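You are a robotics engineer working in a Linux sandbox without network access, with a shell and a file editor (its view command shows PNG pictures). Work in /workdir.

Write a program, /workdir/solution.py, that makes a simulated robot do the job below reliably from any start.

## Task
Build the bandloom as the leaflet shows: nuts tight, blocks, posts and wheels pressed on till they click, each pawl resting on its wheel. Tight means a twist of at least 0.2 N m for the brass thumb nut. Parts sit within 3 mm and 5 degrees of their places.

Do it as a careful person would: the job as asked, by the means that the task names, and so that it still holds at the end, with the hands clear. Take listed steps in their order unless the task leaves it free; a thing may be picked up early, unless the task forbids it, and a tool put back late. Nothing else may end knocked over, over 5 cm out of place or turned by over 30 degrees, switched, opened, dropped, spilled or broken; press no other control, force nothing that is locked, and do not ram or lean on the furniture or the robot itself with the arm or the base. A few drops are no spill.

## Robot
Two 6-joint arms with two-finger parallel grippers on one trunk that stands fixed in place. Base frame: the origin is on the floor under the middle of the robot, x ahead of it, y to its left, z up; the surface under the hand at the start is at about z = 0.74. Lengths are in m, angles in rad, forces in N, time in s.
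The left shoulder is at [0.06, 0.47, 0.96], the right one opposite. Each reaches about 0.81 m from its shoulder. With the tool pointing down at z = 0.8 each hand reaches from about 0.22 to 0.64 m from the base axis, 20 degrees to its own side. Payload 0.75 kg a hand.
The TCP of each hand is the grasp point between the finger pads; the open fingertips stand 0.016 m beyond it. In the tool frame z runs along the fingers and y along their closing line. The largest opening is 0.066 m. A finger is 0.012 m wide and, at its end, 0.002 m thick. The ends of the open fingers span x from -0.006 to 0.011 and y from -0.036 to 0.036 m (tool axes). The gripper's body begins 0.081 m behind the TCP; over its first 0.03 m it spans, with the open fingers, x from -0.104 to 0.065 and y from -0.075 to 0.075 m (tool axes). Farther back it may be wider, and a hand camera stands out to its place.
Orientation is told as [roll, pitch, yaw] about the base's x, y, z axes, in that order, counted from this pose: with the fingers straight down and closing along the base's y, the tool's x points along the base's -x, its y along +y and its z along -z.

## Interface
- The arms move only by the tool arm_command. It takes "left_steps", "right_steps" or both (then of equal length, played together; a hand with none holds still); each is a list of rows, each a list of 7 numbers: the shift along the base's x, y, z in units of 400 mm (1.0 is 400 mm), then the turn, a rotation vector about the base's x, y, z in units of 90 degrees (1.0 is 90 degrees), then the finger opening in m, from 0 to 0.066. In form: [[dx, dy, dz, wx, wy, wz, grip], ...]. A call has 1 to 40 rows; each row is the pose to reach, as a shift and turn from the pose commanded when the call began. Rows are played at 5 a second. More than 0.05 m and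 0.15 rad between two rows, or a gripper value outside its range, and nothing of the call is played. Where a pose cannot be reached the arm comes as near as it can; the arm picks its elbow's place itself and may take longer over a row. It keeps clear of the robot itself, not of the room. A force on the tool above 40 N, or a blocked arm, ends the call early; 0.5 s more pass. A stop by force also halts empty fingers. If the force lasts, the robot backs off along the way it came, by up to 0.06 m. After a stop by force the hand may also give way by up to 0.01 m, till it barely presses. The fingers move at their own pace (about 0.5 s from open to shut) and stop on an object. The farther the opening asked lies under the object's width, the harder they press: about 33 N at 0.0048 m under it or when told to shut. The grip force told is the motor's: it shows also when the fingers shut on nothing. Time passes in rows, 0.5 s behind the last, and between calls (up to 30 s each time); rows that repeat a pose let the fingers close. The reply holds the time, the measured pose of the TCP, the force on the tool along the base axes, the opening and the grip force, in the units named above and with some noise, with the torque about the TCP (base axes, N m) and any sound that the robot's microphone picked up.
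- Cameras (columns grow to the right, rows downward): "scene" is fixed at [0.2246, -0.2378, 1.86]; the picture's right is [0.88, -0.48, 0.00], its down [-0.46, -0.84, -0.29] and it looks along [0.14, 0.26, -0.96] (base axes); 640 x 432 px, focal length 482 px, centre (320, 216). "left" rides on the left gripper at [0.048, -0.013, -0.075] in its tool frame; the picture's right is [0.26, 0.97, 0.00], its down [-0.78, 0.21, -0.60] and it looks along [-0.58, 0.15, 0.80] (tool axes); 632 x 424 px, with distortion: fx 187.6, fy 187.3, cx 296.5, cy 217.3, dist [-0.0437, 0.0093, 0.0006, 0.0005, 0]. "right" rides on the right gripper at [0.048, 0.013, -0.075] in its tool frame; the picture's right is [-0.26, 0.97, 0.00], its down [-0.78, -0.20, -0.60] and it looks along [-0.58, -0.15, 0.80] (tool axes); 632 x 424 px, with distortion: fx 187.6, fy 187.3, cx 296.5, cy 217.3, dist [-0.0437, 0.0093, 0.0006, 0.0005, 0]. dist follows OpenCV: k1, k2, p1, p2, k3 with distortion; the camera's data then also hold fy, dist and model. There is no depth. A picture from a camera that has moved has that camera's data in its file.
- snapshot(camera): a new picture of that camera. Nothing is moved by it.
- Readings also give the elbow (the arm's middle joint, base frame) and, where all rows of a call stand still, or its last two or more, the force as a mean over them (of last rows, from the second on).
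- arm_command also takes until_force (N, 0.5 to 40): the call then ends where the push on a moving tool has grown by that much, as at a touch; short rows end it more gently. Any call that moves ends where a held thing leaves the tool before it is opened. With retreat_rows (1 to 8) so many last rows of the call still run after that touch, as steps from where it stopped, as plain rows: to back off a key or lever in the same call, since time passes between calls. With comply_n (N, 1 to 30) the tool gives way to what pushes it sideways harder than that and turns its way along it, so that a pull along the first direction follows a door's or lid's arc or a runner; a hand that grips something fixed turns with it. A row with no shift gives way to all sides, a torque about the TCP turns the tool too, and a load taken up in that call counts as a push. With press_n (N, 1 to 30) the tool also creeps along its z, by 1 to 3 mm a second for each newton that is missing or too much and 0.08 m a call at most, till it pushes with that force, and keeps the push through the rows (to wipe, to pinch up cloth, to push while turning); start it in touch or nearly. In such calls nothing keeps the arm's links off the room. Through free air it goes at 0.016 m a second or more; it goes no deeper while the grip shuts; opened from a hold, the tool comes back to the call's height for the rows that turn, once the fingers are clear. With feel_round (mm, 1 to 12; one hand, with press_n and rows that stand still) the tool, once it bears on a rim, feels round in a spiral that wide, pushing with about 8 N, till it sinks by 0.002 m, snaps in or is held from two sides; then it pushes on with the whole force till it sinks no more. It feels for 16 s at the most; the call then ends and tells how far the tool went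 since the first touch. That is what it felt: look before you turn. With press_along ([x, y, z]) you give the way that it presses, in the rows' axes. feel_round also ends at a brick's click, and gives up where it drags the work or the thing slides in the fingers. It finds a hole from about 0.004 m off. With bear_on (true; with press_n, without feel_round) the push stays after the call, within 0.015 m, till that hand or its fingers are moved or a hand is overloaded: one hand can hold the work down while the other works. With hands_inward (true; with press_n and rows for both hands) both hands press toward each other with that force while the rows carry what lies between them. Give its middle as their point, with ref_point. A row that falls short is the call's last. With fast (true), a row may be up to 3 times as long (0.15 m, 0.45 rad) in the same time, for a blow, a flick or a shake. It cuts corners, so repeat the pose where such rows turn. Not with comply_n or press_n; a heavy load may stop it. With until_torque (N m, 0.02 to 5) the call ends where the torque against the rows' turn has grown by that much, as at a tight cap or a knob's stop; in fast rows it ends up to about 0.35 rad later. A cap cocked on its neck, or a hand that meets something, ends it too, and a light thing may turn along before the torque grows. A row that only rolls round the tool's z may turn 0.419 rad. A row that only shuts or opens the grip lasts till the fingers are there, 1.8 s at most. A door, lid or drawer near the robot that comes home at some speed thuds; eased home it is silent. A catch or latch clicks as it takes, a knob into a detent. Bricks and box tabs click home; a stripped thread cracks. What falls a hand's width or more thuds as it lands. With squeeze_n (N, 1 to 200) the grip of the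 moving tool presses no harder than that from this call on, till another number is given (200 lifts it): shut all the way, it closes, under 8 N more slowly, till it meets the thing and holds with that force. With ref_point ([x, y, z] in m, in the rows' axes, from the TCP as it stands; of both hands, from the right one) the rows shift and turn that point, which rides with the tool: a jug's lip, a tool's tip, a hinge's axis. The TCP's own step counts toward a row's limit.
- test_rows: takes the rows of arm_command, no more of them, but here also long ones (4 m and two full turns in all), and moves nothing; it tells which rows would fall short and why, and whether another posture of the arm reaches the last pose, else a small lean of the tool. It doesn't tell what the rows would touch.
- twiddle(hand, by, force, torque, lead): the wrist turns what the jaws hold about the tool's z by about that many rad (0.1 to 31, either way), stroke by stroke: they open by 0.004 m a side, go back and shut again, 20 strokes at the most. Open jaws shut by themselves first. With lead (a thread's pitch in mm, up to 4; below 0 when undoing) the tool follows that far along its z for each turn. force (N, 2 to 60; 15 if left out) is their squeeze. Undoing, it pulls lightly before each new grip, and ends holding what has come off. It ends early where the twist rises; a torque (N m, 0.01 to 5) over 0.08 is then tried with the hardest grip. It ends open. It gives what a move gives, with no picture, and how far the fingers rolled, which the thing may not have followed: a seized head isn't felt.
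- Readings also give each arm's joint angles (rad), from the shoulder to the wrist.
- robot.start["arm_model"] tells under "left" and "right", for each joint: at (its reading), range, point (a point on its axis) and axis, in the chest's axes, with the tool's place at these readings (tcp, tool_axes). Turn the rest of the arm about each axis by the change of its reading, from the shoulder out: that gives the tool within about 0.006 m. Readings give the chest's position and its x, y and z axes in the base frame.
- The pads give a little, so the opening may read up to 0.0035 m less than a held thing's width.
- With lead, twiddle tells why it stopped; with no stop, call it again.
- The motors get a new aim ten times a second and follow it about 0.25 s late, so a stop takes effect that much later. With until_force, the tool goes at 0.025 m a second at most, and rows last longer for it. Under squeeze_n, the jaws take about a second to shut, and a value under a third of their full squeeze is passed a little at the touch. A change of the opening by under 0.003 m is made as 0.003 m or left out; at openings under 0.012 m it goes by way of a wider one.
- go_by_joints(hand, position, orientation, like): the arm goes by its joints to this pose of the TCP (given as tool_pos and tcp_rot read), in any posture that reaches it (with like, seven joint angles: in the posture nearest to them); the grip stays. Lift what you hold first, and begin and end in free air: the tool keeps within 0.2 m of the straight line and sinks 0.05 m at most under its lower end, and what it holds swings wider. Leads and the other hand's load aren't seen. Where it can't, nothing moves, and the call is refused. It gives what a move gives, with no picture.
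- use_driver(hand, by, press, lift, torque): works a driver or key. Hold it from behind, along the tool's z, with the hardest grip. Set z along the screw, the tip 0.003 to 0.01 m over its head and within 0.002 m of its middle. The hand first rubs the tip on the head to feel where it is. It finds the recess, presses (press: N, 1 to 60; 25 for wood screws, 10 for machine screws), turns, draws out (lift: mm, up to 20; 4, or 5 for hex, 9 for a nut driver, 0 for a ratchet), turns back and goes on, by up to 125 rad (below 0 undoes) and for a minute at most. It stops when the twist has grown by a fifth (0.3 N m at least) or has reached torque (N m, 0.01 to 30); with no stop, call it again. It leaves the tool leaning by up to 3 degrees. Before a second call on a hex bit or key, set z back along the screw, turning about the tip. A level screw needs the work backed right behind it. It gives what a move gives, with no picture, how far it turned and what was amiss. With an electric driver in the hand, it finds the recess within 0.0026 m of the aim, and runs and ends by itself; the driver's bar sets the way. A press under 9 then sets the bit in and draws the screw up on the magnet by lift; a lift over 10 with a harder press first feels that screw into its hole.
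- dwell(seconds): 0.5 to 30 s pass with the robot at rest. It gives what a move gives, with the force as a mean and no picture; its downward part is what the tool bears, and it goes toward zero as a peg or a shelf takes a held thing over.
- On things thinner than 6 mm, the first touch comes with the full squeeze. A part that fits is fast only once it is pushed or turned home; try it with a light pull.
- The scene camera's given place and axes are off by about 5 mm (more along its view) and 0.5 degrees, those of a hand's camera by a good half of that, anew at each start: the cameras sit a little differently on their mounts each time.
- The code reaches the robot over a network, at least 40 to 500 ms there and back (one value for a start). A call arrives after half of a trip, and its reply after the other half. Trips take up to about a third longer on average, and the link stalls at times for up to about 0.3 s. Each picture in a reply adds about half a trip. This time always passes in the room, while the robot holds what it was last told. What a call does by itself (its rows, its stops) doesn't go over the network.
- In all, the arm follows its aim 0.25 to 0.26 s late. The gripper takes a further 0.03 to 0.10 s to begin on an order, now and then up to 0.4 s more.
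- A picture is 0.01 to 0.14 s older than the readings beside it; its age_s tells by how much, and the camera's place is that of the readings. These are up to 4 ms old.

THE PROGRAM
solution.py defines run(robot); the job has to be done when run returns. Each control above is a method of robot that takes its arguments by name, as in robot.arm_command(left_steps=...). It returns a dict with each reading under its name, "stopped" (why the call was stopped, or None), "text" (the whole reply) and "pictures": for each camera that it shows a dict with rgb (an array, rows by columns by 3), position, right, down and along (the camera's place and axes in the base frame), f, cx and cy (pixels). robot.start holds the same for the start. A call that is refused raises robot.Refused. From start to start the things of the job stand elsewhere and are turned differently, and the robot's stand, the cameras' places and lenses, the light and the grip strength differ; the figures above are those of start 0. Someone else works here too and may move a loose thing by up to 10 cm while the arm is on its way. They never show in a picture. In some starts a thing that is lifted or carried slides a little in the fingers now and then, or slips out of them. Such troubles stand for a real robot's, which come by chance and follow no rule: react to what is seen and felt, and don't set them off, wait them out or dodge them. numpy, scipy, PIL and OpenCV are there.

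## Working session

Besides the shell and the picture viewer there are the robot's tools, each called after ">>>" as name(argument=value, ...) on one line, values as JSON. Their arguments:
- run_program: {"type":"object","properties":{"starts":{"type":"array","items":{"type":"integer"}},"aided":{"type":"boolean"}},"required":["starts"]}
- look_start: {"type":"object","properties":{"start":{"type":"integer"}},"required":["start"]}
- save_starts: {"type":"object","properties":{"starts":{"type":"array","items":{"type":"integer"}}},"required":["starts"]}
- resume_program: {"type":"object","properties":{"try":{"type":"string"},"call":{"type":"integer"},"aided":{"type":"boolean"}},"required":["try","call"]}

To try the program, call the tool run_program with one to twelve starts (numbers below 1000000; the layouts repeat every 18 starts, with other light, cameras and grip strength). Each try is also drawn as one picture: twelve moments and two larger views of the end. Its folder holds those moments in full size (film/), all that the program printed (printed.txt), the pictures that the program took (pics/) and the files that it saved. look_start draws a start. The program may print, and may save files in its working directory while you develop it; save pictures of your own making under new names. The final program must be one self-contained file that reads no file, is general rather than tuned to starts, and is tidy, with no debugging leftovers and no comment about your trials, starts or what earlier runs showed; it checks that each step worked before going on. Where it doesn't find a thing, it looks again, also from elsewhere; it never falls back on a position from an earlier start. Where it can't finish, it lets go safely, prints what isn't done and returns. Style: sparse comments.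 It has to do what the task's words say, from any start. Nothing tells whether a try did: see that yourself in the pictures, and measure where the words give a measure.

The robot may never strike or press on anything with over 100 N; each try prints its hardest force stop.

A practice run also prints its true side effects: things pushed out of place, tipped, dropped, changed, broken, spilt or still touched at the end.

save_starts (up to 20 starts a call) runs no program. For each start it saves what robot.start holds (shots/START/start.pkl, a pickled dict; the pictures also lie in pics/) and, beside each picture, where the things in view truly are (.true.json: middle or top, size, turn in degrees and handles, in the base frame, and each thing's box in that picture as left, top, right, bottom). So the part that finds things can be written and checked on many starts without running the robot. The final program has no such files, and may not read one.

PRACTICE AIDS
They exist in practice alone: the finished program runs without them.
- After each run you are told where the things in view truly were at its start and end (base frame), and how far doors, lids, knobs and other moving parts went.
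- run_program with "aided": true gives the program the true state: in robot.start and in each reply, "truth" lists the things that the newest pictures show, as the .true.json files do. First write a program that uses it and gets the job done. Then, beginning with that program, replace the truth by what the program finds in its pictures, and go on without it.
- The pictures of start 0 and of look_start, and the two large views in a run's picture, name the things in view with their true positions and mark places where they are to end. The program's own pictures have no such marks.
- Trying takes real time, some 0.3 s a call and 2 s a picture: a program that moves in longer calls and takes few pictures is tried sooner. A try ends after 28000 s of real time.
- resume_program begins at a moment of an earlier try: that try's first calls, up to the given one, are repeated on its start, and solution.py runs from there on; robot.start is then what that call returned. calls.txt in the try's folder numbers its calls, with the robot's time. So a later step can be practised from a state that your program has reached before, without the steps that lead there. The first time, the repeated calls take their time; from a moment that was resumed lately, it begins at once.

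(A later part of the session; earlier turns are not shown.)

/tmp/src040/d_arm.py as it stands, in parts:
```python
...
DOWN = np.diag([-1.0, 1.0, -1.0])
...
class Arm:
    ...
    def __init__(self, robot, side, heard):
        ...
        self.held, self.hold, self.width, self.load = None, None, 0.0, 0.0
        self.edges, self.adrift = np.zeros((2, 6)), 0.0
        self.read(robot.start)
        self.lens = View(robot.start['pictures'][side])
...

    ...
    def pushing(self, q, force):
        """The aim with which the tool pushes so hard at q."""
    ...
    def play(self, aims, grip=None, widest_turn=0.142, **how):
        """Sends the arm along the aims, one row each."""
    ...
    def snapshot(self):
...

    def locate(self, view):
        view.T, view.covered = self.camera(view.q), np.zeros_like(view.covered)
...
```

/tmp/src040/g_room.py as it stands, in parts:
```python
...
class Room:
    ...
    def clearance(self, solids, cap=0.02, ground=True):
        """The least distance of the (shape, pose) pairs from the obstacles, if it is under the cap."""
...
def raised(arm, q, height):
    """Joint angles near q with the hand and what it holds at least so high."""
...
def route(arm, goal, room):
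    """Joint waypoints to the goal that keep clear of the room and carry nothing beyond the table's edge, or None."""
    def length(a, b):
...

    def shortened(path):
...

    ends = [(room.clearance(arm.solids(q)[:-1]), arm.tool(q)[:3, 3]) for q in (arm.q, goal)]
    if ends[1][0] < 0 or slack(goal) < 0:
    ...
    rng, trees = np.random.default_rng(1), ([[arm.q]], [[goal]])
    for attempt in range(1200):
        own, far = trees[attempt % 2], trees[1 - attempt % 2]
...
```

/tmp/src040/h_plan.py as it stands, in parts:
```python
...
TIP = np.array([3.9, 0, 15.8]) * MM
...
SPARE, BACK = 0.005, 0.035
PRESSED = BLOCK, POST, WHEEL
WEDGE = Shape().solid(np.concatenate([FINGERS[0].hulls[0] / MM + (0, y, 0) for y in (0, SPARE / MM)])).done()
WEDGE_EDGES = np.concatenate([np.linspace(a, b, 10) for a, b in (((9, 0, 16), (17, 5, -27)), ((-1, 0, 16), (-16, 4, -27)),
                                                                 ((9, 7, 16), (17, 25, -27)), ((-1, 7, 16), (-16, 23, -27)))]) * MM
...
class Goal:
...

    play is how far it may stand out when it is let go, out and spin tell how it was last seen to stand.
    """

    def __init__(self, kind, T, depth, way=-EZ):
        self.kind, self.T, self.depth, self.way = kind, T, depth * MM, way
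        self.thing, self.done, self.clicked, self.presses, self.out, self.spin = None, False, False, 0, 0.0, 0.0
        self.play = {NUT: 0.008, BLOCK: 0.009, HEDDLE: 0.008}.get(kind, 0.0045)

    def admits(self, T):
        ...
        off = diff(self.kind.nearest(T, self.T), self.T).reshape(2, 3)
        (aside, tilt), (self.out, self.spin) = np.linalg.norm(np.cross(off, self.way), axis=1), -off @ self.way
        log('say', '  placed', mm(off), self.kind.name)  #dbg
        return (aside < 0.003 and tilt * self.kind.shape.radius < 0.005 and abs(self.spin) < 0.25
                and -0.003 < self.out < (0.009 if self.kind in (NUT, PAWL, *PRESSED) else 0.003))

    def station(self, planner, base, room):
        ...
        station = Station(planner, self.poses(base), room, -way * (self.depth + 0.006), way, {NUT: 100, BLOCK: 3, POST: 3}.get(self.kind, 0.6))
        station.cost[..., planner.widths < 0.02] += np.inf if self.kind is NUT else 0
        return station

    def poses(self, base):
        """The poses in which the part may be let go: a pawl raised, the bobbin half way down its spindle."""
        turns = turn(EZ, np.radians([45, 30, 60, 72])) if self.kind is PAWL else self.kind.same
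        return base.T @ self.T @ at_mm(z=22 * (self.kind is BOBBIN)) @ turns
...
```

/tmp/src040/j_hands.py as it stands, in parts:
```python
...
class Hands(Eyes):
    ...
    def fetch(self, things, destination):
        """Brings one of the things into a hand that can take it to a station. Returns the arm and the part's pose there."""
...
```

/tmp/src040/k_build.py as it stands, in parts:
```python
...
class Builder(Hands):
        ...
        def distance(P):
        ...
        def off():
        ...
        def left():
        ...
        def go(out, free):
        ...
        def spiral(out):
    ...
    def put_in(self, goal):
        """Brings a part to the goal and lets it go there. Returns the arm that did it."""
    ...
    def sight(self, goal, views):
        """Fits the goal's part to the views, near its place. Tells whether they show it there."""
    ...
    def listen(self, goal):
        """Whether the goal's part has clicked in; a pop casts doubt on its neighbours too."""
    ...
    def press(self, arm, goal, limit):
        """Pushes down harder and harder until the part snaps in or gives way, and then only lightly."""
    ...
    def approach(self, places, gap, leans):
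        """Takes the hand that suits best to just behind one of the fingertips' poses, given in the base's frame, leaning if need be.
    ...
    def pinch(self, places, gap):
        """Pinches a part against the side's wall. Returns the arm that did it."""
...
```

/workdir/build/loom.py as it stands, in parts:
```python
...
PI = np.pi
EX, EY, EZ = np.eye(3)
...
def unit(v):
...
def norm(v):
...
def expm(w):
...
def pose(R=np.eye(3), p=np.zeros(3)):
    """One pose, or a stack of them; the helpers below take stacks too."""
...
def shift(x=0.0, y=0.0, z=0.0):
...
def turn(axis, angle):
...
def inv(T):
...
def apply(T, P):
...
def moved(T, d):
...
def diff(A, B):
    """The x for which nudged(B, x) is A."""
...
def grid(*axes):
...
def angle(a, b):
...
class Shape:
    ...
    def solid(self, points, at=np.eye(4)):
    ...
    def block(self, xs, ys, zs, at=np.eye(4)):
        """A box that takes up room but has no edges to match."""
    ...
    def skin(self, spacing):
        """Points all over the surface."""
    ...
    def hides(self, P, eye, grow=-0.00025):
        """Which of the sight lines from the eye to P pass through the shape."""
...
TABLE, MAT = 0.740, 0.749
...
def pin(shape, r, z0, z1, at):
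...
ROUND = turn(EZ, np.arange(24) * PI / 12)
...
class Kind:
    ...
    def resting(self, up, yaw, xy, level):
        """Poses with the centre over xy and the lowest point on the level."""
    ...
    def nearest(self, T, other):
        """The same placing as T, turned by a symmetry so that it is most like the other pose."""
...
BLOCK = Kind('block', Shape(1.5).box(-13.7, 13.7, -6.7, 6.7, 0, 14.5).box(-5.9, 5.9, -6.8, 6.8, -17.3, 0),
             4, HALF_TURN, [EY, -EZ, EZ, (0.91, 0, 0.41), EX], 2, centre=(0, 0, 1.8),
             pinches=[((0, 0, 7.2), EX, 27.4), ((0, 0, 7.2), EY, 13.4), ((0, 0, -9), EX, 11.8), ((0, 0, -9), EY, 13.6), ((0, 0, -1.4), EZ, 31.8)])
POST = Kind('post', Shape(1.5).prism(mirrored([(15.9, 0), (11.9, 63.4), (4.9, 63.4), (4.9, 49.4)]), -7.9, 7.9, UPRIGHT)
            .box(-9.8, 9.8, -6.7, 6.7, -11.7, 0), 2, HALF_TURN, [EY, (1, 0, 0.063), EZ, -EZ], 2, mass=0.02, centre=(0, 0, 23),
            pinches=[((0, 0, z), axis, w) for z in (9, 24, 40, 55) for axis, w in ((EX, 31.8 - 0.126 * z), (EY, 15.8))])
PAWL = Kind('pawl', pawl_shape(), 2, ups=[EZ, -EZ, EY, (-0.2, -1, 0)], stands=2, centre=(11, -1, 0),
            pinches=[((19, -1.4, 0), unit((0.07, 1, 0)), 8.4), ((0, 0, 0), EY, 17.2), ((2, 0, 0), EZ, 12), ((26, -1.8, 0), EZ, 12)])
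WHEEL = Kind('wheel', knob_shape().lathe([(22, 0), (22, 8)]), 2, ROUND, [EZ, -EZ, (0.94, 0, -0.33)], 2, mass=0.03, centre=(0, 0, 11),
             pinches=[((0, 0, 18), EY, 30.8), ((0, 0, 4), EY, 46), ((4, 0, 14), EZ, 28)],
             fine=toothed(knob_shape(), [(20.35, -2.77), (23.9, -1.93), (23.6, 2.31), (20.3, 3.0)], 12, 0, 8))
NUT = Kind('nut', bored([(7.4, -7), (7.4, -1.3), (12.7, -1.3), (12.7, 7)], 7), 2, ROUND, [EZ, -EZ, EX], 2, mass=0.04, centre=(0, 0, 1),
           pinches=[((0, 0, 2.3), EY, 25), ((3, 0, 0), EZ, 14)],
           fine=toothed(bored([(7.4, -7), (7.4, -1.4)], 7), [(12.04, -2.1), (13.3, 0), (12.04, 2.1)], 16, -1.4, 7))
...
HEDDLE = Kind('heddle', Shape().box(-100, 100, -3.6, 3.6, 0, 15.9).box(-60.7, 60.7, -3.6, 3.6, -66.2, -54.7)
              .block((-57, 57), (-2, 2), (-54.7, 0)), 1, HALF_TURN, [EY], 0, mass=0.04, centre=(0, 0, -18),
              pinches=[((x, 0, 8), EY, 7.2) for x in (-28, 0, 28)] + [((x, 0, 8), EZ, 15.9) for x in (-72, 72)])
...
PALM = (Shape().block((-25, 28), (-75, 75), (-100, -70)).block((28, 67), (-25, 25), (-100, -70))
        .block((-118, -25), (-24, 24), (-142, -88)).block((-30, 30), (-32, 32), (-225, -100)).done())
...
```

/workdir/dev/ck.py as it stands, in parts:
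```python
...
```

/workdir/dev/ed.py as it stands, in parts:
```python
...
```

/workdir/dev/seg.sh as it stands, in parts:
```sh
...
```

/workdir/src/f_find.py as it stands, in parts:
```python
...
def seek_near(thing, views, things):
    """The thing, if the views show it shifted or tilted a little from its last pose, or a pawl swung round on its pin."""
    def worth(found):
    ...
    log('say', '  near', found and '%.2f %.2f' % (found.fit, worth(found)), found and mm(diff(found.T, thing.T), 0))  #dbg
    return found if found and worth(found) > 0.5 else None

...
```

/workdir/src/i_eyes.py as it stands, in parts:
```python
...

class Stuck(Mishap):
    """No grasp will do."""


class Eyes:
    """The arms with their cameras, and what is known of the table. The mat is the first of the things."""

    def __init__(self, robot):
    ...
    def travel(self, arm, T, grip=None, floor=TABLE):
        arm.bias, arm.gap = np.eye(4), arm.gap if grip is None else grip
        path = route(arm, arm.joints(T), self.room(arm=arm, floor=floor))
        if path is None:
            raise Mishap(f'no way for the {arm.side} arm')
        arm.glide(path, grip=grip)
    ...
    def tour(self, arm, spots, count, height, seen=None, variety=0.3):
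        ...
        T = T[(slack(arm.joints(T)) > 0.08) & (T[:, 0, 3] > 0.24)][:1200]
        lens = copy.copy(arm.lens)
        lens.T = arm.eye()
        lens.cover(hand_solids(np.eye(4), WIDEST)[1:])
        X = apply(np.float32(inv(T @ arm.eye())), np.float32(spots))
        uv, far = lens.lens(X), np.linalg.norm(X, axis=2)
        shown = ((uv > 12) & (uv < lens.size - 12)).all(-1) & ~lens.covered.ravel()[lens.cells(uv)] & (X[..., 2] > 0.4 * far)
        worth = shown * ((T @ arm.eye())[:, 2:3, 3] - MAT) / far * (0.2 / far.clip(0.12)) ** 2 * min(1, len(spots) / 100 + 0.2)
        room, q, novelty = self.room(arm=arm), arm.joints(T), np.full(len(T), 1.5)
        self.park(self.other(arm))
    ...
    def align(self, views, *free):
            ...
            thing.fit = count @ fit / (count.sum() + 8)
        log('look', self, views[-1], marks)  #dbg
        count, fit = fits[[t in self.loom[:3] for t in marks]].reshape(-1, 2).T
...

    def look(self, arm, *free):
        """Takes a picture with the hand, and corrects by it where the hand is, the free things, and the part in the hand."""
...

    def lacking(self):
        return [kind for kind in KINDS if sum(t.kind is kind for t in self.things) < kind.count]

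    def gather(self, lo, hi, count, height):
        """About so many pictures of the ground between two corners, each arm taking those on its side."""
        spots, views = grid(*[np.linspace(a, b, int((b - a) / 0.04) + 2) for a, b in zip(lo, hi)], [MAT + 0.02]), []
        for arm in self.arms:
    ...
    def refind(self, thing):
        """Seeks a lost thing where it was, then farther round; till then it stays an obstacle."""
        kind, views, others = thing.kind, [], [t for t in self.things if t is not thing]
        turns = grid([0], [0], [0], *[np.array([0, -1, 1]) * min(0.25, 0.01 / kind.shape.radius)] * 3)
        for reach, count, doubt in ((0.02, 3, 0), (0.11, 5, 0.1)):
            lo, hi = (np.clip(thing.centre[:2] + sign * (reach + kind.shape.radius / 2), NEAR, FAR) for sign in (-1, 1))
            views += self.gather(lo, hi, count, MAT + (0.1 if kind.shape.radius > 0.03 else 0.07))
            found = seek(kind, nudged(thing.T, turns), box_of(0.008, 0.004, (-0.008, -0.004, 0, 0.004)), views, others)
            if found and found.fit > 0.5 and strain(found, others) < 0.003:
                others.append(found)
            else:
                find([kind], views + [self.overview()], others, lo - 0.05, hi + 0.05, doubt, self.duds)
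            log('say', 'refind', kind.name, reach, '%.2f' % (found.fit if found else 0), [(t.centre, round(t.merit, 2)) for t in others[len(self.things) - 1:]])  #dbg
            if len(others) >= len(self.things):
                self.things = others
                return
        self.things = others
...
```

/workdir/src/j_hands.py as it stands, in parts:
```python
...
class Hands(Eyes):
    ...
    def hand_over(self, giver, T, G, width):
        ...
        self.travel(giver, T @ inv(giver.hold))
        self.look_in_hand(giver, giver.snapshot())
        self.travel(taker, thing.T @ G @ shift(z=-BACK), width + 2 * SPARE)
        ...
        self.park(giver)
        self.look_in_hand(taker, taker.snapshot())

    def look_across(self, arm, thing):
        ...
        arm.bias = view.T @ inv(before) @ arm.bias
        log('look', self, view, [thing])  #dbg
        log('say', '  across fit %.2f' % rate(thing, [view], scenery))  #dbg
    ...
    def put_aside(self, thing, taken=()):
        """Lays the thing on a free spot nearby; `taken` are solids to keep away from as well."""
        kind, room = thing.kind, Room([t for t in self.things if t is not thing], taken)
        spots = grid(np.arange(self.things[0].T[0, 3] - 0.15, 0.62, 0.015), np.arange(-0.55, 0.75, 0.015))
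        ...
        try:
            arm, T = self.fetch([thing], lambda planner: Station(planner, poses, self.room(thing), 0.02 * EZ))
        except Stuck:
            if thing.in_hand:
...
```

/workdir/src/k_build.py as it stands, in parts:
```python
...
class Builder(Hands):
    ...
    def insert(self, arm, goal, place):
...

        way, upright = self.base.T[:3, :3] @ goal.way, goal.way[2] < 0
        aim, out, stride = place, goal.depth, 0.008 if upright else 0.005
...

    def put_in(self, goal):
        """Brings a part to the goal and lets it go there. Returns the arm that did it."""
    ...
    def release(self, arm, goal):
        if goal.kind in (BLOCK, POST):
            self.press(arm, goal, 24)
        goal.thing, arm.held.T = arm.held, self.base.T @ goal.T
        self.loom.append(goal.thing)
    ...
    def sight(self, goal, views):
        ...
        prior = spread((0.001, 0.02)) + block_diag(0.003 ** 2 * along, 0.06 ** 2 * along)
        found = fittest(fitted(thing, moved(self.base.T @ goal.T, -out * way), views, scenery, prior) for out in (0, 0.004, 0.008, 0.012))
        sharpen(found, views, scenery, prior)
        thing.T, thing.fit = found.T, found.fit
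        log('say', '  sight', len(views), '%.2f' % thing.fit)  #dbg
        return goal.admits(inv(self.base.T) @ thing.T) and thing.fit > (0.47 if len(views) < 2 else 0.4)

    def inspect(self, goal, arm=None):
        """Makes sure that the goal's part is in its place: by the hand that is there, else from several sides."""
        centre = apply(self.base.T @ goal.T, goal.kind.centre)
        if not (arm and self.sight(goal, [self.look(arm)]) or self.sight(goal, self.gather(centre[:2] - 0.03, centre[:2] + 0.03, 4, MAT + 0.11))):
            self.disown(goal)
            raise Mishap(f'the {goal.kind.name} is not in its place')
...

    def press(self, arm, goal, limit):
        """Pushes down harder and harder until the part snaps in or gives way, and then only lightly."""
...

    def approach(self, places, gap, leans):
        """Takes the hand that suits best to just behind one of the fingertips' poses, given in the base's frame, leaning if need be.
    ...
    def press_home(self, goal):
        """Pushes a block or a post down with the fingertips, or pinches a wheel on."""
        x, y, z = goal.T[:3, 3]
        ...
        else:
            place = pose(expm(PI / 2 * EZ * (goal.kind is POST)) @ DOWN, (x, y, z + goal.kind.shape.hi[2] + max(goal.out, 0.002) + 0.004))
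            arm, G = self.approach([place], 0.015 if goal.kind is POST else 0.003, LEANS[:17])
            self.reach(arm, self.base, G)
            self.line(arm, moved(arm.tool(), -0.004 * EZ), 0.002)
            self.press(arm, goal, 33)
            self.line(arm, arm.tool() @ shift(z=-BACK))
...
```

View /tmp/a.png

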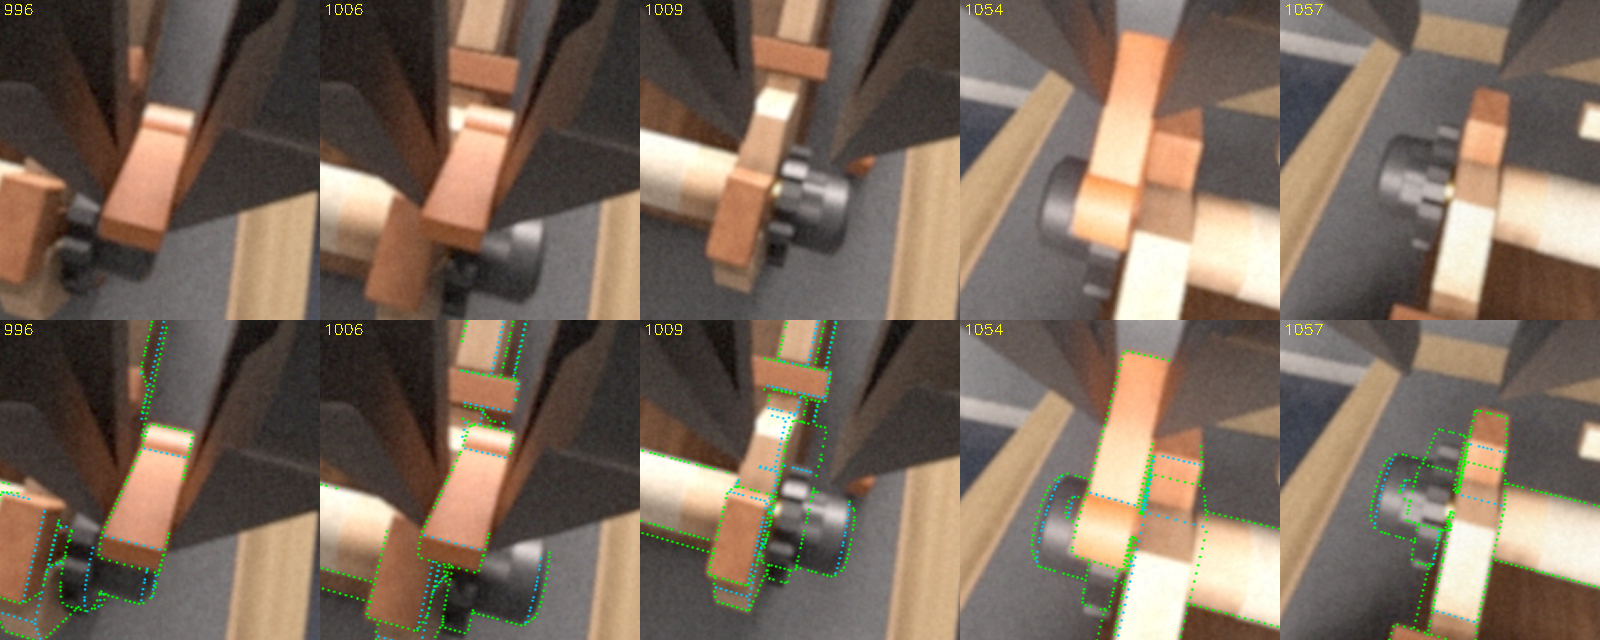

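```bash
cd /workdir/dev; ./seg.sh 40 22 872 935 110 | grep -v "plan\|seen\|close" | head -60; echo; ./seg.sh 40 27 1285 1345 110 | head -60
```

```text
[876] hold 1.2 0.6 -0.6 -21.1 -9.1 -43.8 fit 0.70
[879] hold 0.7 0.5 -0.0 -13.3 83.2 8.7 fit 0.66
[881] hold -0.4 0.4 1.0 -3.9 -2.2 -13.0 fit 0.66
[885] hover 0.8 0.0 20.1 0.6 0.1 -1.8
[886] tap 2.7 0.8 12.1 4.1 -7.2 1.6 [ 2.3 -2.5 0.1]
[887] tap 2.3 0.7 8.0 11.8 -13.2 3.3 [-0.9 -1.1 3.7]
[888] tap 1.9 0.7 4.6 11.4 -15.4 3.2 [-0.7 -2.5 5.4]
[889] tap 1.6 0.8 4.0 18.0 -17.2 3.0 [-6. -1.3 12. ]
[890] hold -0.3 -0.2 0.4 30.3 2.8 -6.1 fit 0.66
[890] in 0.5 1.4 3.4 52.1 -22.9 7.2
[891] tap 0.9 -1.2 4.9 4.6 -6.6 -3.4 [-0.6 -2.6 -4.8]
[892] tap 0.8 -1.3 6.1 -1.4 -9.7 -3.4 [ 2. -4.1 -2.8]
[893] tap 0.9 -1.7 6.5 -2.4 -9.3 -3.6 [ 2.8 -4.7 -3.4]
[894] tap 0.9 -1.4 7.5 -3.1 -7.8 -3.7 [ 2.1 -4.1 -1.6]
[895] press 6 -0.4 -0.3 -1.1 [ 2.9 -4.2 2.7]
[896] press 10 -0.5 -1.7 -3.3 [ 0.8 -3.8 2.4]
[897] press 14 -0.6 -2.6 -3.9 [ 1.7 -4.5 4. ]
[898] press 18 -0.6 -4.1 -5.5 [ 2.8 -4.8 3.4]
[899] press 22 -0.6 -4.3 -5.7 [ 2.4 -3.7 8.2]
[900] press 26 -0.7 -4.4 -5.8 [ 0.4 -2.9 10.7]
[901] press 30 -0.8 -4.3 -6.0 [ 2.4 -4.1 15.7]
[902] press 34 -0.9 -4.5 -6.0 [ 1.1 -2.9 15.1]
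[903] press 38 -1.0 -4.4 -6.2 [ 1.9 -3.6 17.1]
[904] press 42 -1.3 -4.6 -6.4 [ 1.8 -3.6 19.6]
[905] press 46 -1.3 -4.6 -6.5 [ 1.1 -3. 22.8]
[906] press 50 -1.8 -4.7 -6.6 [ 0.5 -3.1 24.7]
[910] sight 1 0.73
[910] placed -0.2 0.1 1.3 1.7 -29.0 -17.0 block
[910] approach left 0.00 [0. 0. 0.] -115 -103 95
[919] press 6 -0.4 -0.2 -0.2 [ 0.9 -1.1 10.2]
[920] press 10 -0.5 -0.2 -0.3 [ 1.4 -1.9 12.9]
[921] press 14 -0.6 -0.4 -0.4 [ 1.7 -2.3 14.3]
[922] press 18 -0.7 -0.7 -0.7 [ 0.8 -0.7 14.4]
[923] press 22 -0.7 -0.8 -0.7 [ 0.9 -0.9 18. ]
[924] press 26 -0.8 -0.8 -0.9 [ 1.4 -1.4 18.4]
[925] press 30 -0.8 -0.9 -1.0 [ 0.7 -1.4 20.8]
[926] >> arm_command heard: snap
[926] press 34 -0.7 -0.9 -1.4 [ 1.5 -1.8 21.9]
[929] sight 1 0.56
[929] placed -1.2 -0.7 3.7 0.9 19.3 11.2 block
[932] loom fit 0.73 0.73 -0.1 -1.1 0.1 0.1 0.0 4.8

[1288] hover 0.4 -0.3 20.0 -2.1 -0.9 1.7
[1289] tap -0.3 -0.0 11.8 1.6 3.5 -2.0 [-5.5 1.9 -2.1]
[1290] tap 0.4 2.0 6.1 -5.0 6.1 -1.2 [-6.5 1.7 1.8]
[1291] tap 0.5 2.1 5.8 -2.7 -1.1 -0.6 [2. 1. 9.]
[1292] hold 9.6 0.4 13.7 17.7 68.9 -4.6 fit 0.64
[1292] in 0.7 -13.1 -1.3 -69.4 -16.2 14.0
[1293] tap -2.0 -9.2 -0.3 -1.7 0.3 -13.7 [ 0.7 -1.6 -3.9]
[1294] tap -1.2 1.6 2.0 3.2 4.5 -0.5 [-3.8 1.5 0.2]
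[1295] tap -1.5 -0.6 3.4 2.3 5.7 -0.9 [-1.7 0.9 0. ]
[1296] press 6 -0.7 0.2 -2.6 [ 8.8 -2.4 10. ]
[1297] press 10 -0.8 0.2 -2.6 [0.1 0.3 8.2]
[1298] press 14 -0.9 0.3 -2.9 [-4.2 1.4 12. ]
[1299] press 18 -1.1 0.3 -3.1 [ 1. -0.2 13.3]
[1300] press 22 -1.2 0.9 -3.8 [-5. 2. 16.2]
[1301] press 26 -1.2 1.0 -3.9 [-5.2 0.9 17.8]
[1302] press 30 -1.2 2.7 -6.8 [ 3.9 0.4 19.1]
[1303] press 34 -1.4 4.0 -9.4 [-2.5 0. 20.6]
[1304] press 38 -1.4 3.9 -9.6 [ 2. 0.1 23.7]
[1305] press 42 -1.4 4.0 -9.7 [-0.3 1.7 24. ]
[1306] press 46 -1.4 3.9 -11.2 [ 3.5 0.2 26. ]
[1310] sight 1 0.64
[1310] placed -0.2 2.8 0.6 -8.3 -2.5 -9.8 block
[1310] approach left 0.11 [-0.2121 -0.2121 0. ] 115 61 95
[1319] press 6 -0.8 -0.2 -0.0 [ 0.8 -0.1 6.3]
[1320] press 10 -0.8 -0.1 -0.2 [-4.1 1.7 10.8]
[1321] press 14 -0.7 -0.3 -0.5 [ 2.7 -2.1 15.9]
[1322] press 18 -0.7 -0.1 -0.3 [-0.7 0.8 15.3]
[1323] press 22 -0.7 -0.1 -0.3 [ 2.1 -1.7 19.6]
[1324] press 26 -0.8 -0.1 -0.4 [ 4.2 -2.3 21.8]
[1325] press 30 -0.8 -0.1 -0.5 [ 6. -2.8 25.5]
[1326] press 34 -0.8 -0.0 -0.4 [ 1.5 -0.6 25.8]
[1327] press 38 -0.8 0.2 -0.5 [ 3.5 -1.4 29. ]
[1328] press 42 -0.9 0.2 -0.4 [-2. 1.8 30.1]
[1329] press 46 -0.9 0.2 -0.5 [ 1.8 -1.4 34.9]
[1332] sight 1 0.59
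[1332] placed -0.2 0.7 17.4 25.7 -3.6 -18.5 block
[1342] sight 4 0.46
[1342] placed -2.0 0.4 6.4 -124.1 -33.1 -13.7 block
[1342] MISHAP the block does not click
[1343] loom fit 0.72 0.72 0.3 1.2 -0.0 0.0 0.1 3.3
```

```bash
cd /workdir; cp -r src /tmp/src041pre; cat > /tmp/e1.py <<'EOF'
import sys;sys.path.insert(0,'dev')
from ed import *
# ---- route: ends that lie in a slot
span('src/g_room.py',"    ends = [(room.clearance(arm.solids(q)[:-1]), arm.tool(q)[:3, 3]) for q in (arm.q, goal)]","    for attempt in range(1200):",'''    def way_out(q):
        """Where it is tight, the hand first draws straight back."""
        path, gaps = [q], [room.clearance(arm.solids(q)[:-1])]
        for back in arm.joints(arm.tool(q) @ pose(p=np.outer((0.02, 0.04, 0.06), -EZ))):
            gap = room.clearance(arm.solids(back)[:-1])
            if gaps[-1] > 0.007 + 0.002 * len(path) or gap < 0.7 * gaps[0] or slack(back) < 0 or length(back, path[-1]) > 0.15:
                break
            path, gaps = path + [back], gaps + [gap]
        ends.extend((min(gap, 0.7 * gap) - 0.001, arm.tool(q)[:3, 3]) for q, gap in zip(path, gaps))
        return path

    if slack(goal) < 0 or room.clearance(arm.solids(goal)[:-1]) < 0:
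        return None
    ends = []
    first, last = way_out(arm.q), way_out(goal)
    edge = min([room.things[0].T[0, 3] - 0.19] + [p[0] - 0.04 for _, p in ends])
    for margin, height in itertools.product((0.015, 0.01), (0, 0.8, 0.84, 0.88, 0.92)):
        a, b = (raised(arm, q, height) for q in (first[-1], last[-1]))
        path = [first[-1], a] + [raised(arm, a + (b - a) * s, height) for s in (0.33, 0.67) if height] + [b, last[-1]]
        if all(map(clear, path, path[1:])):
            return shortened(first + path[1:-1] + last[::-1])[1:]
    rng, trees = np.random.default_rng(1), [[path[:i + 1] for i in range(len(path))] for path in (first, last)]
''')
EOF
python /tmp/e1.py; sed -n 52,115p src/g_room.py; python build.py dev/x_j.py; cat > dev/t_ho2.py <<'EOF'
from ck import *
import time
for run,n in (('40:19',616),('40:20',736),('40:29',616)):
    job,v=look(run,n);giver=[a for a in job.arms if a.held][0];taker=job.other(giver);thing=giver.held
    G=job.trying;T=thing.T@G@shift(z=-BACK);q=taker.joints(T);room=job.room(arm=taker)
    taker.gap=.0114+2*SPARE;t0=time.time()
    p=route(taker,q,room);print(run,p and len(p),'%.1fs'%(time.time()-t0),p and [round(room.clearance(taker.solids(x)[:-1])*1e3,1) for x in p])
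EOF
cd dev; python t_ho2.py
```

```text
    rise = max(0.0, height - lowest(arm.solids(q)))
    inward = unit((arm.shoulder - T[:3, 3]) * (1, 1, 0))
    options = arm.joints(moved(T, rise * EZ + np.arange(12)[:, None] * 0.01 * inward))
    options = options[(slack(options) > 0) & (abs(options - q).max(1) < 1.2)]
    return options[0] if len(options) else q - 2.2 * rise * np.eye(6)[1]


def route(arm, goal, room):
    """Joint waypoints to the goal that keep clear of the room and carry nothing beyond the table's edge, or None."""
    def length(a, b):
        return abs(b - a) @ (0.6, 0.6, 0.5, 0.15, 0.25, 0.15)

    def clear(a, b):
        for s in np.random.default_rng(0).permutation(np.linspace(0, 1, int(length(a, b) / 0.02) + 2)):
            q = a + s * (b - a)
            solids, here = arm.solids(q), arm.tool(q)[:3, 3]
            need = min([margin] + [c + 0.25 * norm(here - p) for c, p in ends])
            if room.clearance(solids[:-1], need) < need or (arm.held and here[0] < edge):
                return False
        return True

    def shortened(path):
        if len(path) < 3:
            return path
        i = next((i for i in range(len(path) - 1, 1, -1) if clear(path[0], path[i])), 1)
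        return path[:1] + shortened(path[i:])

    def way_out(q):
        """Where it is tight, the hand first draws straight back."""
        path, gaps = [q], [room.clearance(arm.solids(q)[:-1])]
        for back in arm.joints(arm.tool(q) @ pose(p=np.outer((0.02, 0.04, 0.06), -EZ))):
            gap = room.clearance(arm.solids(back)[:-1])
            if gaps[-1] > 0.007 + 0.002 * len(path) or gap < 0.7 * gaps[0] or slack(back) < 0 or length(back, path[-1]) > 0.15:
                break
            path, gaps = path + [back], gaps + [gap]
        ends.extend((min(gap, 0.7 * gap) - 0.001, arm.tool(q)[:3, 3]) for q, gap in zip(path, gaps))
        return path

    if slack(goal) < 0 or room.clearance(arm.solids(goal)[:-1]) < 0:
        return None
    ends = []
    first, last = way_out(arm.q), way_out(goal)
    edge = min([room.things[0].T[0, 3] - 0.19] + [p[0] - 0.04 for _, p in ends])
    for margin, height in itertools.product((0.015, 0.01), (0, 0.8, 0.84, 0.88, 0.92)):
        a, b = (raised(arm, q, height) for q in (first[-1], last[-1]))
        path = [first[-1], a] + [raised(arm, a + (b - a) * s, height) for s in (0.33, 0.67) if height] + [b, last[-1]]
        if all(map(clear, path, path[1:])):
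            return shortened(first + path[1:-1] + last[::-1])[1:]
    rng, trees = np.random.default_rng(1), [[path[:i + 1] for i in range(len(path))] for path in (first, last)]
    for attempt in range(1200):
        own, far = trees[attempt % 2], trees[1 - attempt % 2]
        path = own[int(len(own) * rng.random() ** 0.5)]
        T = arm.tool(path[-1])
        step = rng.normal(0, (0.03, 0.03, 0.02, 0.1, 0.1, 0.1)) + np.r_[rng.exponential(0.025) * EZ - rng.exponential(0.025) * T[:3, 2], 0, 0, 0]
        q = arm.joints(nudged(T, step * rng.random())) if rng.random() < 0.6 else path[-1] + (far[0][0] - path[-1]) * rng.exponential(0.25, 6)
        if slack(q) > 0 and length(q, path[-1]) < 0.6 and clear(path[-1], q):
            own.append(path + [q])
            link = min(far, key=lambda other: length(other[-1], q))
            if clear(q, link[-1]):
                return shortened((own[-1] + link[::-1])[::1 - 2 * (attempt % 2)])[1:]
    return None
40:19 3 0.2s [20.0, 16.3, 4.0]
40:20 4 0.3s [20.0, 14.6, 3.2, 3.6]
40:29 4 0.3s [20.0, 14.8, 3.2, 3.3]
```

```bash
cd /workdir; cat > /tmp/e2.py <<'EOF'
import sys;sys.path.insert(0,'dev')
from ed import *
edit('src/d_arm.py',"        self.edges, self.adrift = np.zeros((2, 6)), 0.0\n","        self.edges, self.adrift, self.watching = np.zeros((2, 6)), 0.0, False\n",
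"""    def locate(self, view):""",'''    def shows(self, T, P):
        """Which points the camera shows past the open hand from each of the tool's poses, and the rays to them."""
        lens = copy.copy(self.lens)
        lens.T = self.eye()
        lens.cover(hand_solids(np.eye(4), WIDEST)[1:])
        X = apply(np.float32(inv(T @ lens.T)), np.float32(P))
        uv = lens.lens(X)
        inside = ((uv > 12) & (uv < lens.size - 12)).all(-1) & (X[..., 2] > 0.4 * np.linalg.norm(X, axis=2))
        return inside & ~lens.covered.ravel()[lens.cells(uv)], np.float32(P) - np.float32(T @ lens.T)[:, None, :3, 3]

    def locate(self, view):''')
edit('src/i_eyes.py',
"        arm.bias, arm.gap = np.eye(4), arm.gap if grip is None else grip\n","        arm.bias, arm.gap, arm.watching = np.eye(4), arm.gap if grip is None else grip, False\n",
'''        lens = copy.copy(arm.lens)
        lens.T = arm.eye()
        lens.cover(hand_solids(np.eye(4), WIDEST)[1:])
        X = apply(np.float32(inv(T @ arm.eye())), np.float32(spots))
        uv, far = lens.lens(X), np.linalg.norm(X, axis=2)
        shown = ((uv > 12) & (uv < lens.size - 12)).all(-1) & ~lens.covered.ravel()[lens.cells(uv)] & (X[..., 2] > 0.4 * far)
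        worth = shown * ((T @ arm.eye())[:, 2:3, 3] - MAT) / far * (0.2 / far.clip(0.12)) ** 2 * min(1, len(spots) / 100 + 0.2)
''','''        shown, rays = arm.shows(T, spots)
        far = np.linalg.norm(rays, axis=2)
        worth = shown * (0.02 - rays[..., 2]) / far * (0.2 / far.clip(0.12)) ** 2 * min(1, len(spots) / 100 + 0.2)
''')
span('src/i_eyes.py',"    def look(self, arm, *free):","    def lacking(self):",'''    def watch(self, arm, tools):
        """Takes the idle hand to where it sees the held part from another side, and is clear of the working arm at these poses."""
        idle, shape, n = self.other(arm), arm.held.shape, 20000
        P = apply(tools[1] @ arm.hold, self.rng.choice(shape.skin(shape.radius / 5), 40))
        R = expm(self.rng.normal(0, (0.7, 0.7, 0), (n, 3))) @ self.rng.choice(ROUND)[:3, :3] @ expm(self.rng.uniform(-PI, PI, (n, 1)) * EZ) @ DOWN
        spots = apply(idle.eye(), unit(self.rng.uniform((-0.8, -0.7, 1), (0.8, 0.7, 1), (n, 3))) * self.rng.uniform(0.1, 0.3, (n, 1)))
        T = pose(R, P.mean(0) - (R @ spots[..., None])[..., 0])
        T = T[(slack(idle.joints(T)) > 0.1) & (T[:, 2, 3] > MAT + 0.04) & (T[:, 2, 2] < -0.2) & (T[:, 0, 3] > 0.22)]
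        shown, rays = idle.shows(T, P)
        worth = shown * np.sum(np.cross(unit(rays), unit(P - (tools[1] @ arm.eye())[:3, 3])) ** 2, -1) / np.sum(rays ** 2, -1).clip(0.02)
        room = Room([t for t in self.things if not t.in_hand], [solid for U in tools for solid in arm.solids(arm.joints(U))])
        screens, best = [t.solid for t in self.loom] + arm.solids(arm.joints(tools[1]))[:-1], (2.0, None)
        for i in np.argsort(-worth.mean(1))[:500]:
            if worth[i].mean() > best[0] and room.clearance(hand_solids(T[i], WIDEST) + idle.solids(idle.joints(T[i]))[-2:-1], 0.03) >= 0.03:
                eye = P[0] - rays[i, 0]
                hidden = np.any([screen.hides(apply(inv(U), P), apply(inv(U), eye), -0.001) for screen, U in screens if screen is not shape], 0)
                best = max(best, (np.mean(worth[i] * ~hidden), T[i]), key=lambda option: option[0])
        log('say', '  watch', len(T), '%.1f' % best[0], best[1] is not None and (mm(apply(best[1], idle.eye()[:3, 3]) - P.mean(0), 0), 'lean %.2f' % angle(best[1][:3, 2], -EZ)))  #dbg
        if best[1] is not None:
            with contextlib.suppress(Blocked):
                self.travel(idle, best[1], WIDEST)
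                view = self.picture(idle)
                before = view.T
                fits = adjust([(view, t) for t in self.loom], [[view]], spread((0.003, 0.012)), (7, 6, 5, 4, 3, 2, 1.5, 1.2), self.scenery())[2]
                idle.bias, idle.watching = view.T @ inv(before), fits[:, 0] @ fits[:, 1] > 0.42 * (fits[:, 0].sum() + 10)
                log('say', '  witness %d %.2f' % (fits[:, 0].sum(), fits[:, 0] @ fits[:, 1] / (fits[:, 0].sum() + 10)), mm(diff(view.T, before)))  #dbg

    def picture(self, arm):
        """A picture from the hand's camera, with what the other arm hides marked in it."""
        view = arm.snapshot()
        view.cover([solid for solid in self.other(arm).solids() if solid[0] in (PALM, FOREARM)])
        return view

    def look(self, arm, *free):
        """Takes pictures, and corrects by them where the hand is, the free things, and the part in the hand."""
        views = [self.picture(a) for a in (arm, self.other(arm)) if a is arm or a.watching]
        before = [t.T for t in views + list(free)]
        if self.align(views, *free) < 0.42:
            for t, T in zip(views + list(free), before):
                t.T = T
            self.find_loom(views[0], 0.024)
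            self.align(views, *free)
        for view, T in zip(views, before):
            view.arm.bias = view.T @ inv(T) @ view.arm.bias
        for thing in free:
            sharpen(thing, views, self.scenery(), spread(RESTING))
        if arm.held:
            self.look_in_hand(arm, views)
        return views

    def look_in_hand(self, arm, views):
        """Fits the held part to the views; if they do not bear it out, tries how it may have slid in the fingers."""
        def possible(found):
            return found.shape.distance(apply(inv(found.T) @ tool, [TIP - 0.005 * EZ]))[0] < 0.005 and max(overlap(found, t) for t in self.loom) < 0.004

        thing, tool, scenery, sigmas = arm.held, arm.tool(), self.scenery(), (6, 5, 4, 3, 2, 1.5, 1.2, 1)
        R, T = tool[:3, :3], tool @ arm.hold
        motion = np.block([[R, np.cross(R.T, apply(T, thing.kind.centre) - apply(tool, TIP)).T], [0 * R, R]])
        prior = motion @ spread(HELD) @ motion.T
        found = fitted(thing, T, views, scenery, prior, sigmas)
        if found.fit < 0.57:
            turns = grid((0, -0.2, 0.2) if thing.kind.round or thing.kind is PAWL else (0,), np.arange(-0.64, 0.65, 0.08), [0])
            poses = tool @ pose(expm(turns), TIP) @ pose(p=-TIP) @ arm.hold
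            shifts = grid(np.arange(-5, 6), [0], np.arange(-5, 6)) * 0.0025 @ R.T
            scores = sum(edge_scores(view, thing.shape, poses, shifts, 3, 80) for view in views)
            slid = [fitted(thing, moved(poses[i], shifts[np.argmax(scores[i])]), views, scenery, prior, sigmas) for i in np.argsort(-scores.max(1))[:5]]
            found = fittest([found] + [t for t in slid if t.fit > found.fit + 0.12 / len(views) and possible(t)])
        thing.T, thing.fit = thing.kind.nearest(found.T, T), found.fit
        sharpen(thing, views, scenery, prior)
        log('hold', self, views, diff(inv(tool) @ thing.T, arm.hold), thing.fit)  #dbg
        arm.hold = inv(tool) @ thing.T

''')
edit('src/i_eyes.py','''class Stuck(Mishap):
    """No grasp will do."""
''','''class Stuck(Mishap):
    """No grasp will do."""


class Blocked(Mishap):
    """No route will do."""
''',"raise Mishap(f'no way for the {arm.side} arm')","raise Blocked(f'no way for the {arm.side} arm')",
" @ self.rng.choice(ROUND)[:3, :3] @ "," @ ",
"        log('look', self, views[-1], marks)  #dbg","        log('look', self, views, marks)  #dbg",
'''    def gather(self, lo, hi, count, height):
        """About so many pictures of the ground between two corners, each arm taking those on its side."""
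        spots, views = grid(*[np.linspace(a, b, int((b - a) / 0.04) + 2) for a, b in zip(lo, hi)], [MAT + 0.02]), []''',
'''    def gather(self, lo, hi, count, height, level=MAT + 0.02):
        """About so many pictures of the level between two corners, each arm taking those on its side."""
        spots, views = grid(*[np.linspace(a, b, int((b - a) / 0.04) + 2) for a, b in zip(lo, hi)], [level]), []''')
span('src/i_eyes.py',"        kind, views, others = thing.kind, [], [t for t in self.things if t is not thing]","        self.things = others\n        self.search",'''        kind, views, others = thing.kind, [], [t for t in self.things if t is not thing]
        for reach, count, doubt, level in ((0.02, 4, 0, thing.centre[2]), (0.11, 5, 0.1, MAT + 0.02)):
            lo, hi = (np.clip(thing.centre[:2] + sign * (reach + kind.shape.radius / 2), NEAR, FAR) for sign in (-1, 1))
            views += self.gather(lo, hi, count, level + 0.055 + kind.shape.radius / 4, level)
            more = others[:]
            find([kind], views + [self.overview()], more, lo - 0.05, hi + 0.05, doubt, self.duds)
            options = more[len(others):] + seek_near(thing, views, others)
            log('say', 'refind', kind.name, reach, [(t.centre, round(t.fit, 2), round(t.merit, 2)) for t in options])  #dbg
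            if options:
                self.things = others + [fittest(options)]
                return
''')
edit('src/f_find.py','''"""The thing, if the views show it shifted or tilted a little from its last pose, or a pawl swung round on its pin."""''',
'''"""A list with the thing in it, if the views show it shifted or tilted a little, or a pawl swung round on its pin."""''',
"    return found if found and worth(found) > 0.5 else None","    return [found] if found and worth(found) > 0.5 else []")
edit('src/j_hands.py',"self.look_in_hand(giver, giver.snapshot())","self.look_in_hand(giver, [giver.snapshot()])","self.look_in_hand(taker, taker.snapshot())","self.look_in_hand(taker, [taker.snapshot()])",
"log('look', self, view, [thing])","log('look', self, [view], [thing])")
span('src/j_hands.py',"        kind, room = thing.kind, Room([t for t in self.things if t is not thing], taken)","        try:\n            arm, T = self.fetch([thing]",'''        kind, mat, room = thing.kind, self.things[0], Room([t for t in self.things if t is not thing], taken)
        up = kind.ups[0] if self.failures < 4 else thing.T[2, :3]
        poses = kind.resting(up, np.arange(12) * PI / 6, np.zeros((12, 2)), 0.0)
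        spots = apply(mat.T, grid(np.arange(-0.15, 0.12, 0.015), np.arange(-0.52, 0.65, 0.015), [0])) * (1, 1, 0)
        P = spots[:, None, None] + apply(poses, kind.shape.skin(kind.shape.radius / 2.5))
        free = KDTree(np.concatenate(room.patches)[::3, :2]).query(P[..., :2], distance_upper_bound=0.05)[0].min(2)
        P = (P[:, :, None] + ROUND[::6, None, :3, 0] * 0.015).reshape(len(spots), 12, -1, 3)
        P[..., 2] = level_at(self.things, P)
        across, along, level = np.moveaxis(apply(inv(mat.T), P), -1, 0)
        mottled = tones(sample(self.scene.rgb, self.scene.project(P))).std(2) @ (2, 2, 1) * (level[..., 0] < -0.002)
        cost = (np.linalg.norm(spots - thing.centre, axis=1) + 3 * (self.far(spots) - 0.5).clip(0))[:, None] + mottled
        cost += 10 * (0.045 - free).clip(0) + 100 * (0.015 - free).clip(0) + 9 * (np.ptp(level, axis=2) > 0.002)
        cost += 9 * ((across < -0.19) | (along < -0.55) | (along > 0.68)).any(2)
        i = np.argmin(np.sort(cost)[:, :6].mean(1))
        log('say', 'aside', spots[i], mm(free[i].clip(0, 1), 0), cost[i].round(2))  #dbg
        poses = poses[cost[i] < cost[i].min() + 0.2][:1 if kind.round and abs(up[2]) > 0.99 else 12]
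        poses = (moved(poses, spots[i] + level_at(self.things, spots[i]) * EZ)[:, None] @ kind.same).reshape(-1, 4, 4)
''')
# ---- goals
edit('src/h_plan.py',"    play is how far it may stand out when it is let go, out and spin tell how it was last seen to stand.","    play is how far it may stand out when it is let go, slides whether it is free along y.\n    out, aside and spin tell how it was last seen to stand.",
"        self.thing, self.done, self.clicked, self.presses, self.out, self.spin = None, False, False, 0, 0.0, 0.0\n        self.play = {NUT: 0.008, BLOCK: 0.009, HEDDLE: 0.008}.get(kind, 0.0045)",
"        self.thing, self.done, self.clicked, self.presses, self.out, self.aside, self.spin = None, False, False, 0, 0.0, 0.0, 0.0\n        self.play, self.slides = {NUT: 0.008, BLOCK: 0.009, HEDDLE: 0.008}.get(kind, 0.0045), kind in (BLOCK, POST, HEDDLE)",
'''        (aside, tilt), (self.out, self.spin) = np.linalg.norm(np.cross(off, self.way), axis=1), -off @ self.way
''','''        (self.aside, tilt), (self.out, self.spin) = np.linalg.norm(np.cross(off, self.way), axis=1), -off @ self.way
''',
"        return (aside < 0.003 and tilt * self.kind.shape.radius < 0.005 and abs(self.spin) < 0.25",
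"        aside = norm(off[0] * (1, 0.5, 0)) if self.kind in (BLOCK, POST) else self.aside\n        return (aside < 0.003 and tilt * self.kind.shape.radius < 0.005 and abs(self.spin) < 0.25",
"        station.cost[..., planner.widths < 0.02] += np.inf if self.kind is NUT else 0\n",
'''        station.cost[..., planner.widths < 0.02] += np.inf if self.kind is NUT else 0
        station.cost[..., planner.widths > 0.02] += 1.5 if self.kind in (BLOCK, POST) else 0
        station.cost += np.maximum(RAISED - 0.8, 0)[:, None] * 2 if self.kind is PAWL else 0
''',
"turn(EZ, np.radians([45, 30, 60, 72])) if","turn(EZ, RAISED) if",
"PRESSED = BLOCK, POST, WHEEL\n","PRESSED = BLOCK, POST, WHEEL\nRAISED = np.radians([45, 30, 54, 63, 72])\n")
# ---- insert, press
span('src/k_build.py',"        way, upright = self.base.T[:3, :3] @ goal.way, goal.way[2] < 0","    def put_in(self, goal):",'''        def enter():
            """Taps the part in as far as it goes. Tells whether that is far enough, and in the right place."""
            while (out := left()) > 0.2 * stride:
                go(max(out - stride, -stride / 2), across)
                if left() > out - 0.4 * stride:
                    break
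            if left() < goal.play:
                self.look(arm)
                log('say', '  in', mm(off()))  #dbg
            return left() < goal.play and not astray()

        def astray():
            return norm((inv(self.base.T) @ arm.held.T - place)[:3, 3] * across * (1, 0.4 if goal.slides else 1, 1)) > 0.0032

        way, upright, across = self.base.T[:3, :3] @ goal.way, goal.way[2] < 0, 1 - abs(goal.way)
        aim, stride = place, 0.008 if upright else 0.005
        self.park(self.other(arm))
        self.travel(arm, tool(goal.depth + 0.014))
        self.look(arm)
        self.watch(arm, np.array([arm.tool(), tool(goal.depth / 2), tool(-0.003), tool(0.0) @ shift(z=-BACK)]))
        for attempt in range(12):
            if attempt % 3 == 0 or astray() and left() < goal.depth - 0.003:
                out = goal.depth if attempt == 0 or astray() else left()
                self.line(arm, moved(arm.tool(), (left() - out - 0.004) * way), 0.005)
                self.look(arm)
                aim = moved(place, self.rng.normal(0, 0.0012 * (attempt > 3), 3) * across)
                self.settle(arm, tool(out + 0.002), 0.0006, 4)
                log('say', '  hover', mm(off()))  #dbg
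            else:
                spiral(left())
                self.look(arm)
                log('say', '  spiral', mm(off()), arm.force)  #dbg
            if enter():
                break
        else:
            self.line(arm, moved(arm.tool(), (left() - goal.depth - 0.014) * way))
            raise Mishap(f'the {goal.kind.name} does not go in')
        aim = place
        for again in range(2 * goal.slides):
            out = left() + 0.002
            for _ in range(5):
                if abs(off()[1]) > 0.001:
                    go(out, EY)
            if goal.kind is HEDDLE:
                return go(0.0, EY)
            if self.press(arm, goal, 24, left() + 0.003) or again:
                return
            self.look(arm)

''')
edit('src/k_build.py','''        if goal.kind in (BLOCK, POST):
            self.press(arm, goal, 24)
        goal.thing, arm.held.T''','''        goal.thing, arm.held.T''',
'''        found = fittest(fitted(thing, moved(self.base.T @ goal.T, -out * way), views, scenery, prior) for out in (0, 0.004, 0.008, 0.012))
''','''        starts = [y * EY - out * goal.way for y in (0, -0.004, 0.004)[:1 + 2 * goal.slides] for out in (0, 0.004, 0.008, 0.012)]
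        found = fittest(fitted(thing, self.base.T @ moved(goal.T, start), views, scenery, prior) for start in starts)
''',"thing.fit > (0.47 if len(views) < 2 else 0.4)","thing.fit > (0.47 if len(views) < 3 else 0.42)",
'''        """Makes sure that the goal's part is in its place: by the hand that is there, else from several sides."""
        centre = apply(self.base.T @ goal.T, goal.kind.centre)
        if not (arm and self.sight(goal, [self.look(arm)]) or self.sight(goal, self.gather(centre[:2] - 0.03, centre[:2] + 0.03, 4, MAT + 0.11))):
''','''        """Makes sure that the goal's part is in its place: by its click, by the hand that is there, else from several sides."""
        xy, z = np.split(apply(self.base.T @ goal.T, goal.kind.centre), [2])
        if not (goal.kind in PRESSED and self.listen(goal) or arm and self.sight(goal, self.look(arm))
                or self.sight(goal, self.gather(xy - 0.03, xy + 0.03, 4, max(MAT + 0.11, z[0] + 0.05), z[0]))):
''')
span('src/k_build.py',"    def press(self, arm, goal, limit):","    def approach(self",'''    def press(self, arm, goal, limit, depth):
        """Pushes straight down, harder and harder, until the part snaps in or gives way, and then only lightly."""
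        start, force, aside, last = arm.tool(), 4, np.zeros(3), 0.0
        while force < 58 and not (self.listen(goal) or arm.stopped or force > 8 and arm.force[2] > limit + 8 * (force < 36)):
            miss = (arm.tool() - start)[:3, 3]
            if miss[2] < -depth:
                break
            force += 4 if last - miss[2] < 0.001 else 1
            aside, last = np.clip(aside - 0.5 * miss * (1, 1, 0), -0.003, 0.003), miss[2]
            arm.play([arm.pushing(arm.joints(moved(start, aside + last * EZ)), -force * EZ)] * 3)
            log('say', '  press', force, mm(diff(inv(self.base.T) @ arm.tool(), inv(self.base.T) @ start)[:3]), arm.force)  #dbg
        arm.play(np.linspace(arm.aim, arm.pushing(arm.q, -4 * EZ), 4)[1:])
        return self.listen(goal)

''')
edit('src/k_build.py','''"""Pushes a block or a post down with the fingertips, or pinches a wheel on."""''','''"""Pinches a wheel on; or pushes a block or a post down with the fingertips, after pinching it flush with the wall."""''',
'''        else:
            place = pose(expm(PI / 2 * EZ * (goal.kind is POST))''','''        else:
            if goal.presses or goal.aside > 0.0015:
                self.pinch([pose(DOWN, (x + s * (0.006 if goal.kind is BLOCK else 0.009), y, z - 0.005)) for s in (1, -1)], 0.032)
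            place = pose(expm(PI / 2 * EZ * (goal.kind is POST))''',"self.press(arm, goal, 33)","self.press(arm, goal, 33, 0.012)")
EOF
python /tmp/e2.py; grep -n "log('look\|log('hold" src/*.py; cat dev/ck.py; cat dev/z.py
```

```text
src/i_eyes.py:192:        log('look', self, views, marks)  #dbg
src/i_eyes.py:266:        log('hold', self, views, diff(inv(tool) @ thing.T, arm.hold), thing.fit)  #dbg
src/j_hands.py:105:        log('look', self, [view], [thing])  #dbg
from lib import *
import loom,io,glob,os
exec(open('/workdir/dev/harness.py').read().replace("open('trace.txt','a')","sys.stdout"),loom.__dict__)
from loom import *
def look(run,n):
    d=glob.glob('/workdir/runs/%03d_*'%int(str(run).split(':')[0]));d=d[0] if ':' not in str(run) else [x for x in d if x.endswith('start'+run.split(':')[1])][0]
    return loom.undump('%s/look%04d.pkl'%(d,n))
mm=loom.mm
# z.py RUN n... : zoom on the held (or nearest) thing, plain and with overlay
from ck import *
def zoom(run,n,r=60,k=5,thing=None,gamma=.55):
    d=glob.glob('/workdir/runs/%03d_*'%int(str(run).split(':')[0]));d=d[0] if ':' not in str(run) else [x for x in d if x.endswith('start'+run.split(':')[1])][0]
    n=min((int(f[-8:-4]) for f in glob.glob(d+'/look*.pkl')),key=lambda m:abs(m-n))
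    job,v=look(run,n);t=thing(job) if thing else job.held[0] if job.held else min((t for t in job.things if t.kind in KINDS[1:]),key=lambda t:norm(t.centre-apply(v.arm.tool(),TIP)))
    u=v.project(t.centre);c=(u[0]-r,u[1]-r,u[0]+r,u[1]+r)
    return [label(overlay(v,x,k,c,scenery=job.scenery(),gamma=gamma),n) for x in ([],[t]+[x for x in job.loom if x is not t])]
if __name__=='__main__':
    r=int(os.environ.get('R',60))
    ims=[zoom(sys.argv[1],int(n),r,220/r) for n in sys.argv[2:]]
    mont([i[0] for i in ims]+[i[1] for i in ims],'/tmp/a.png',len(ims))
```

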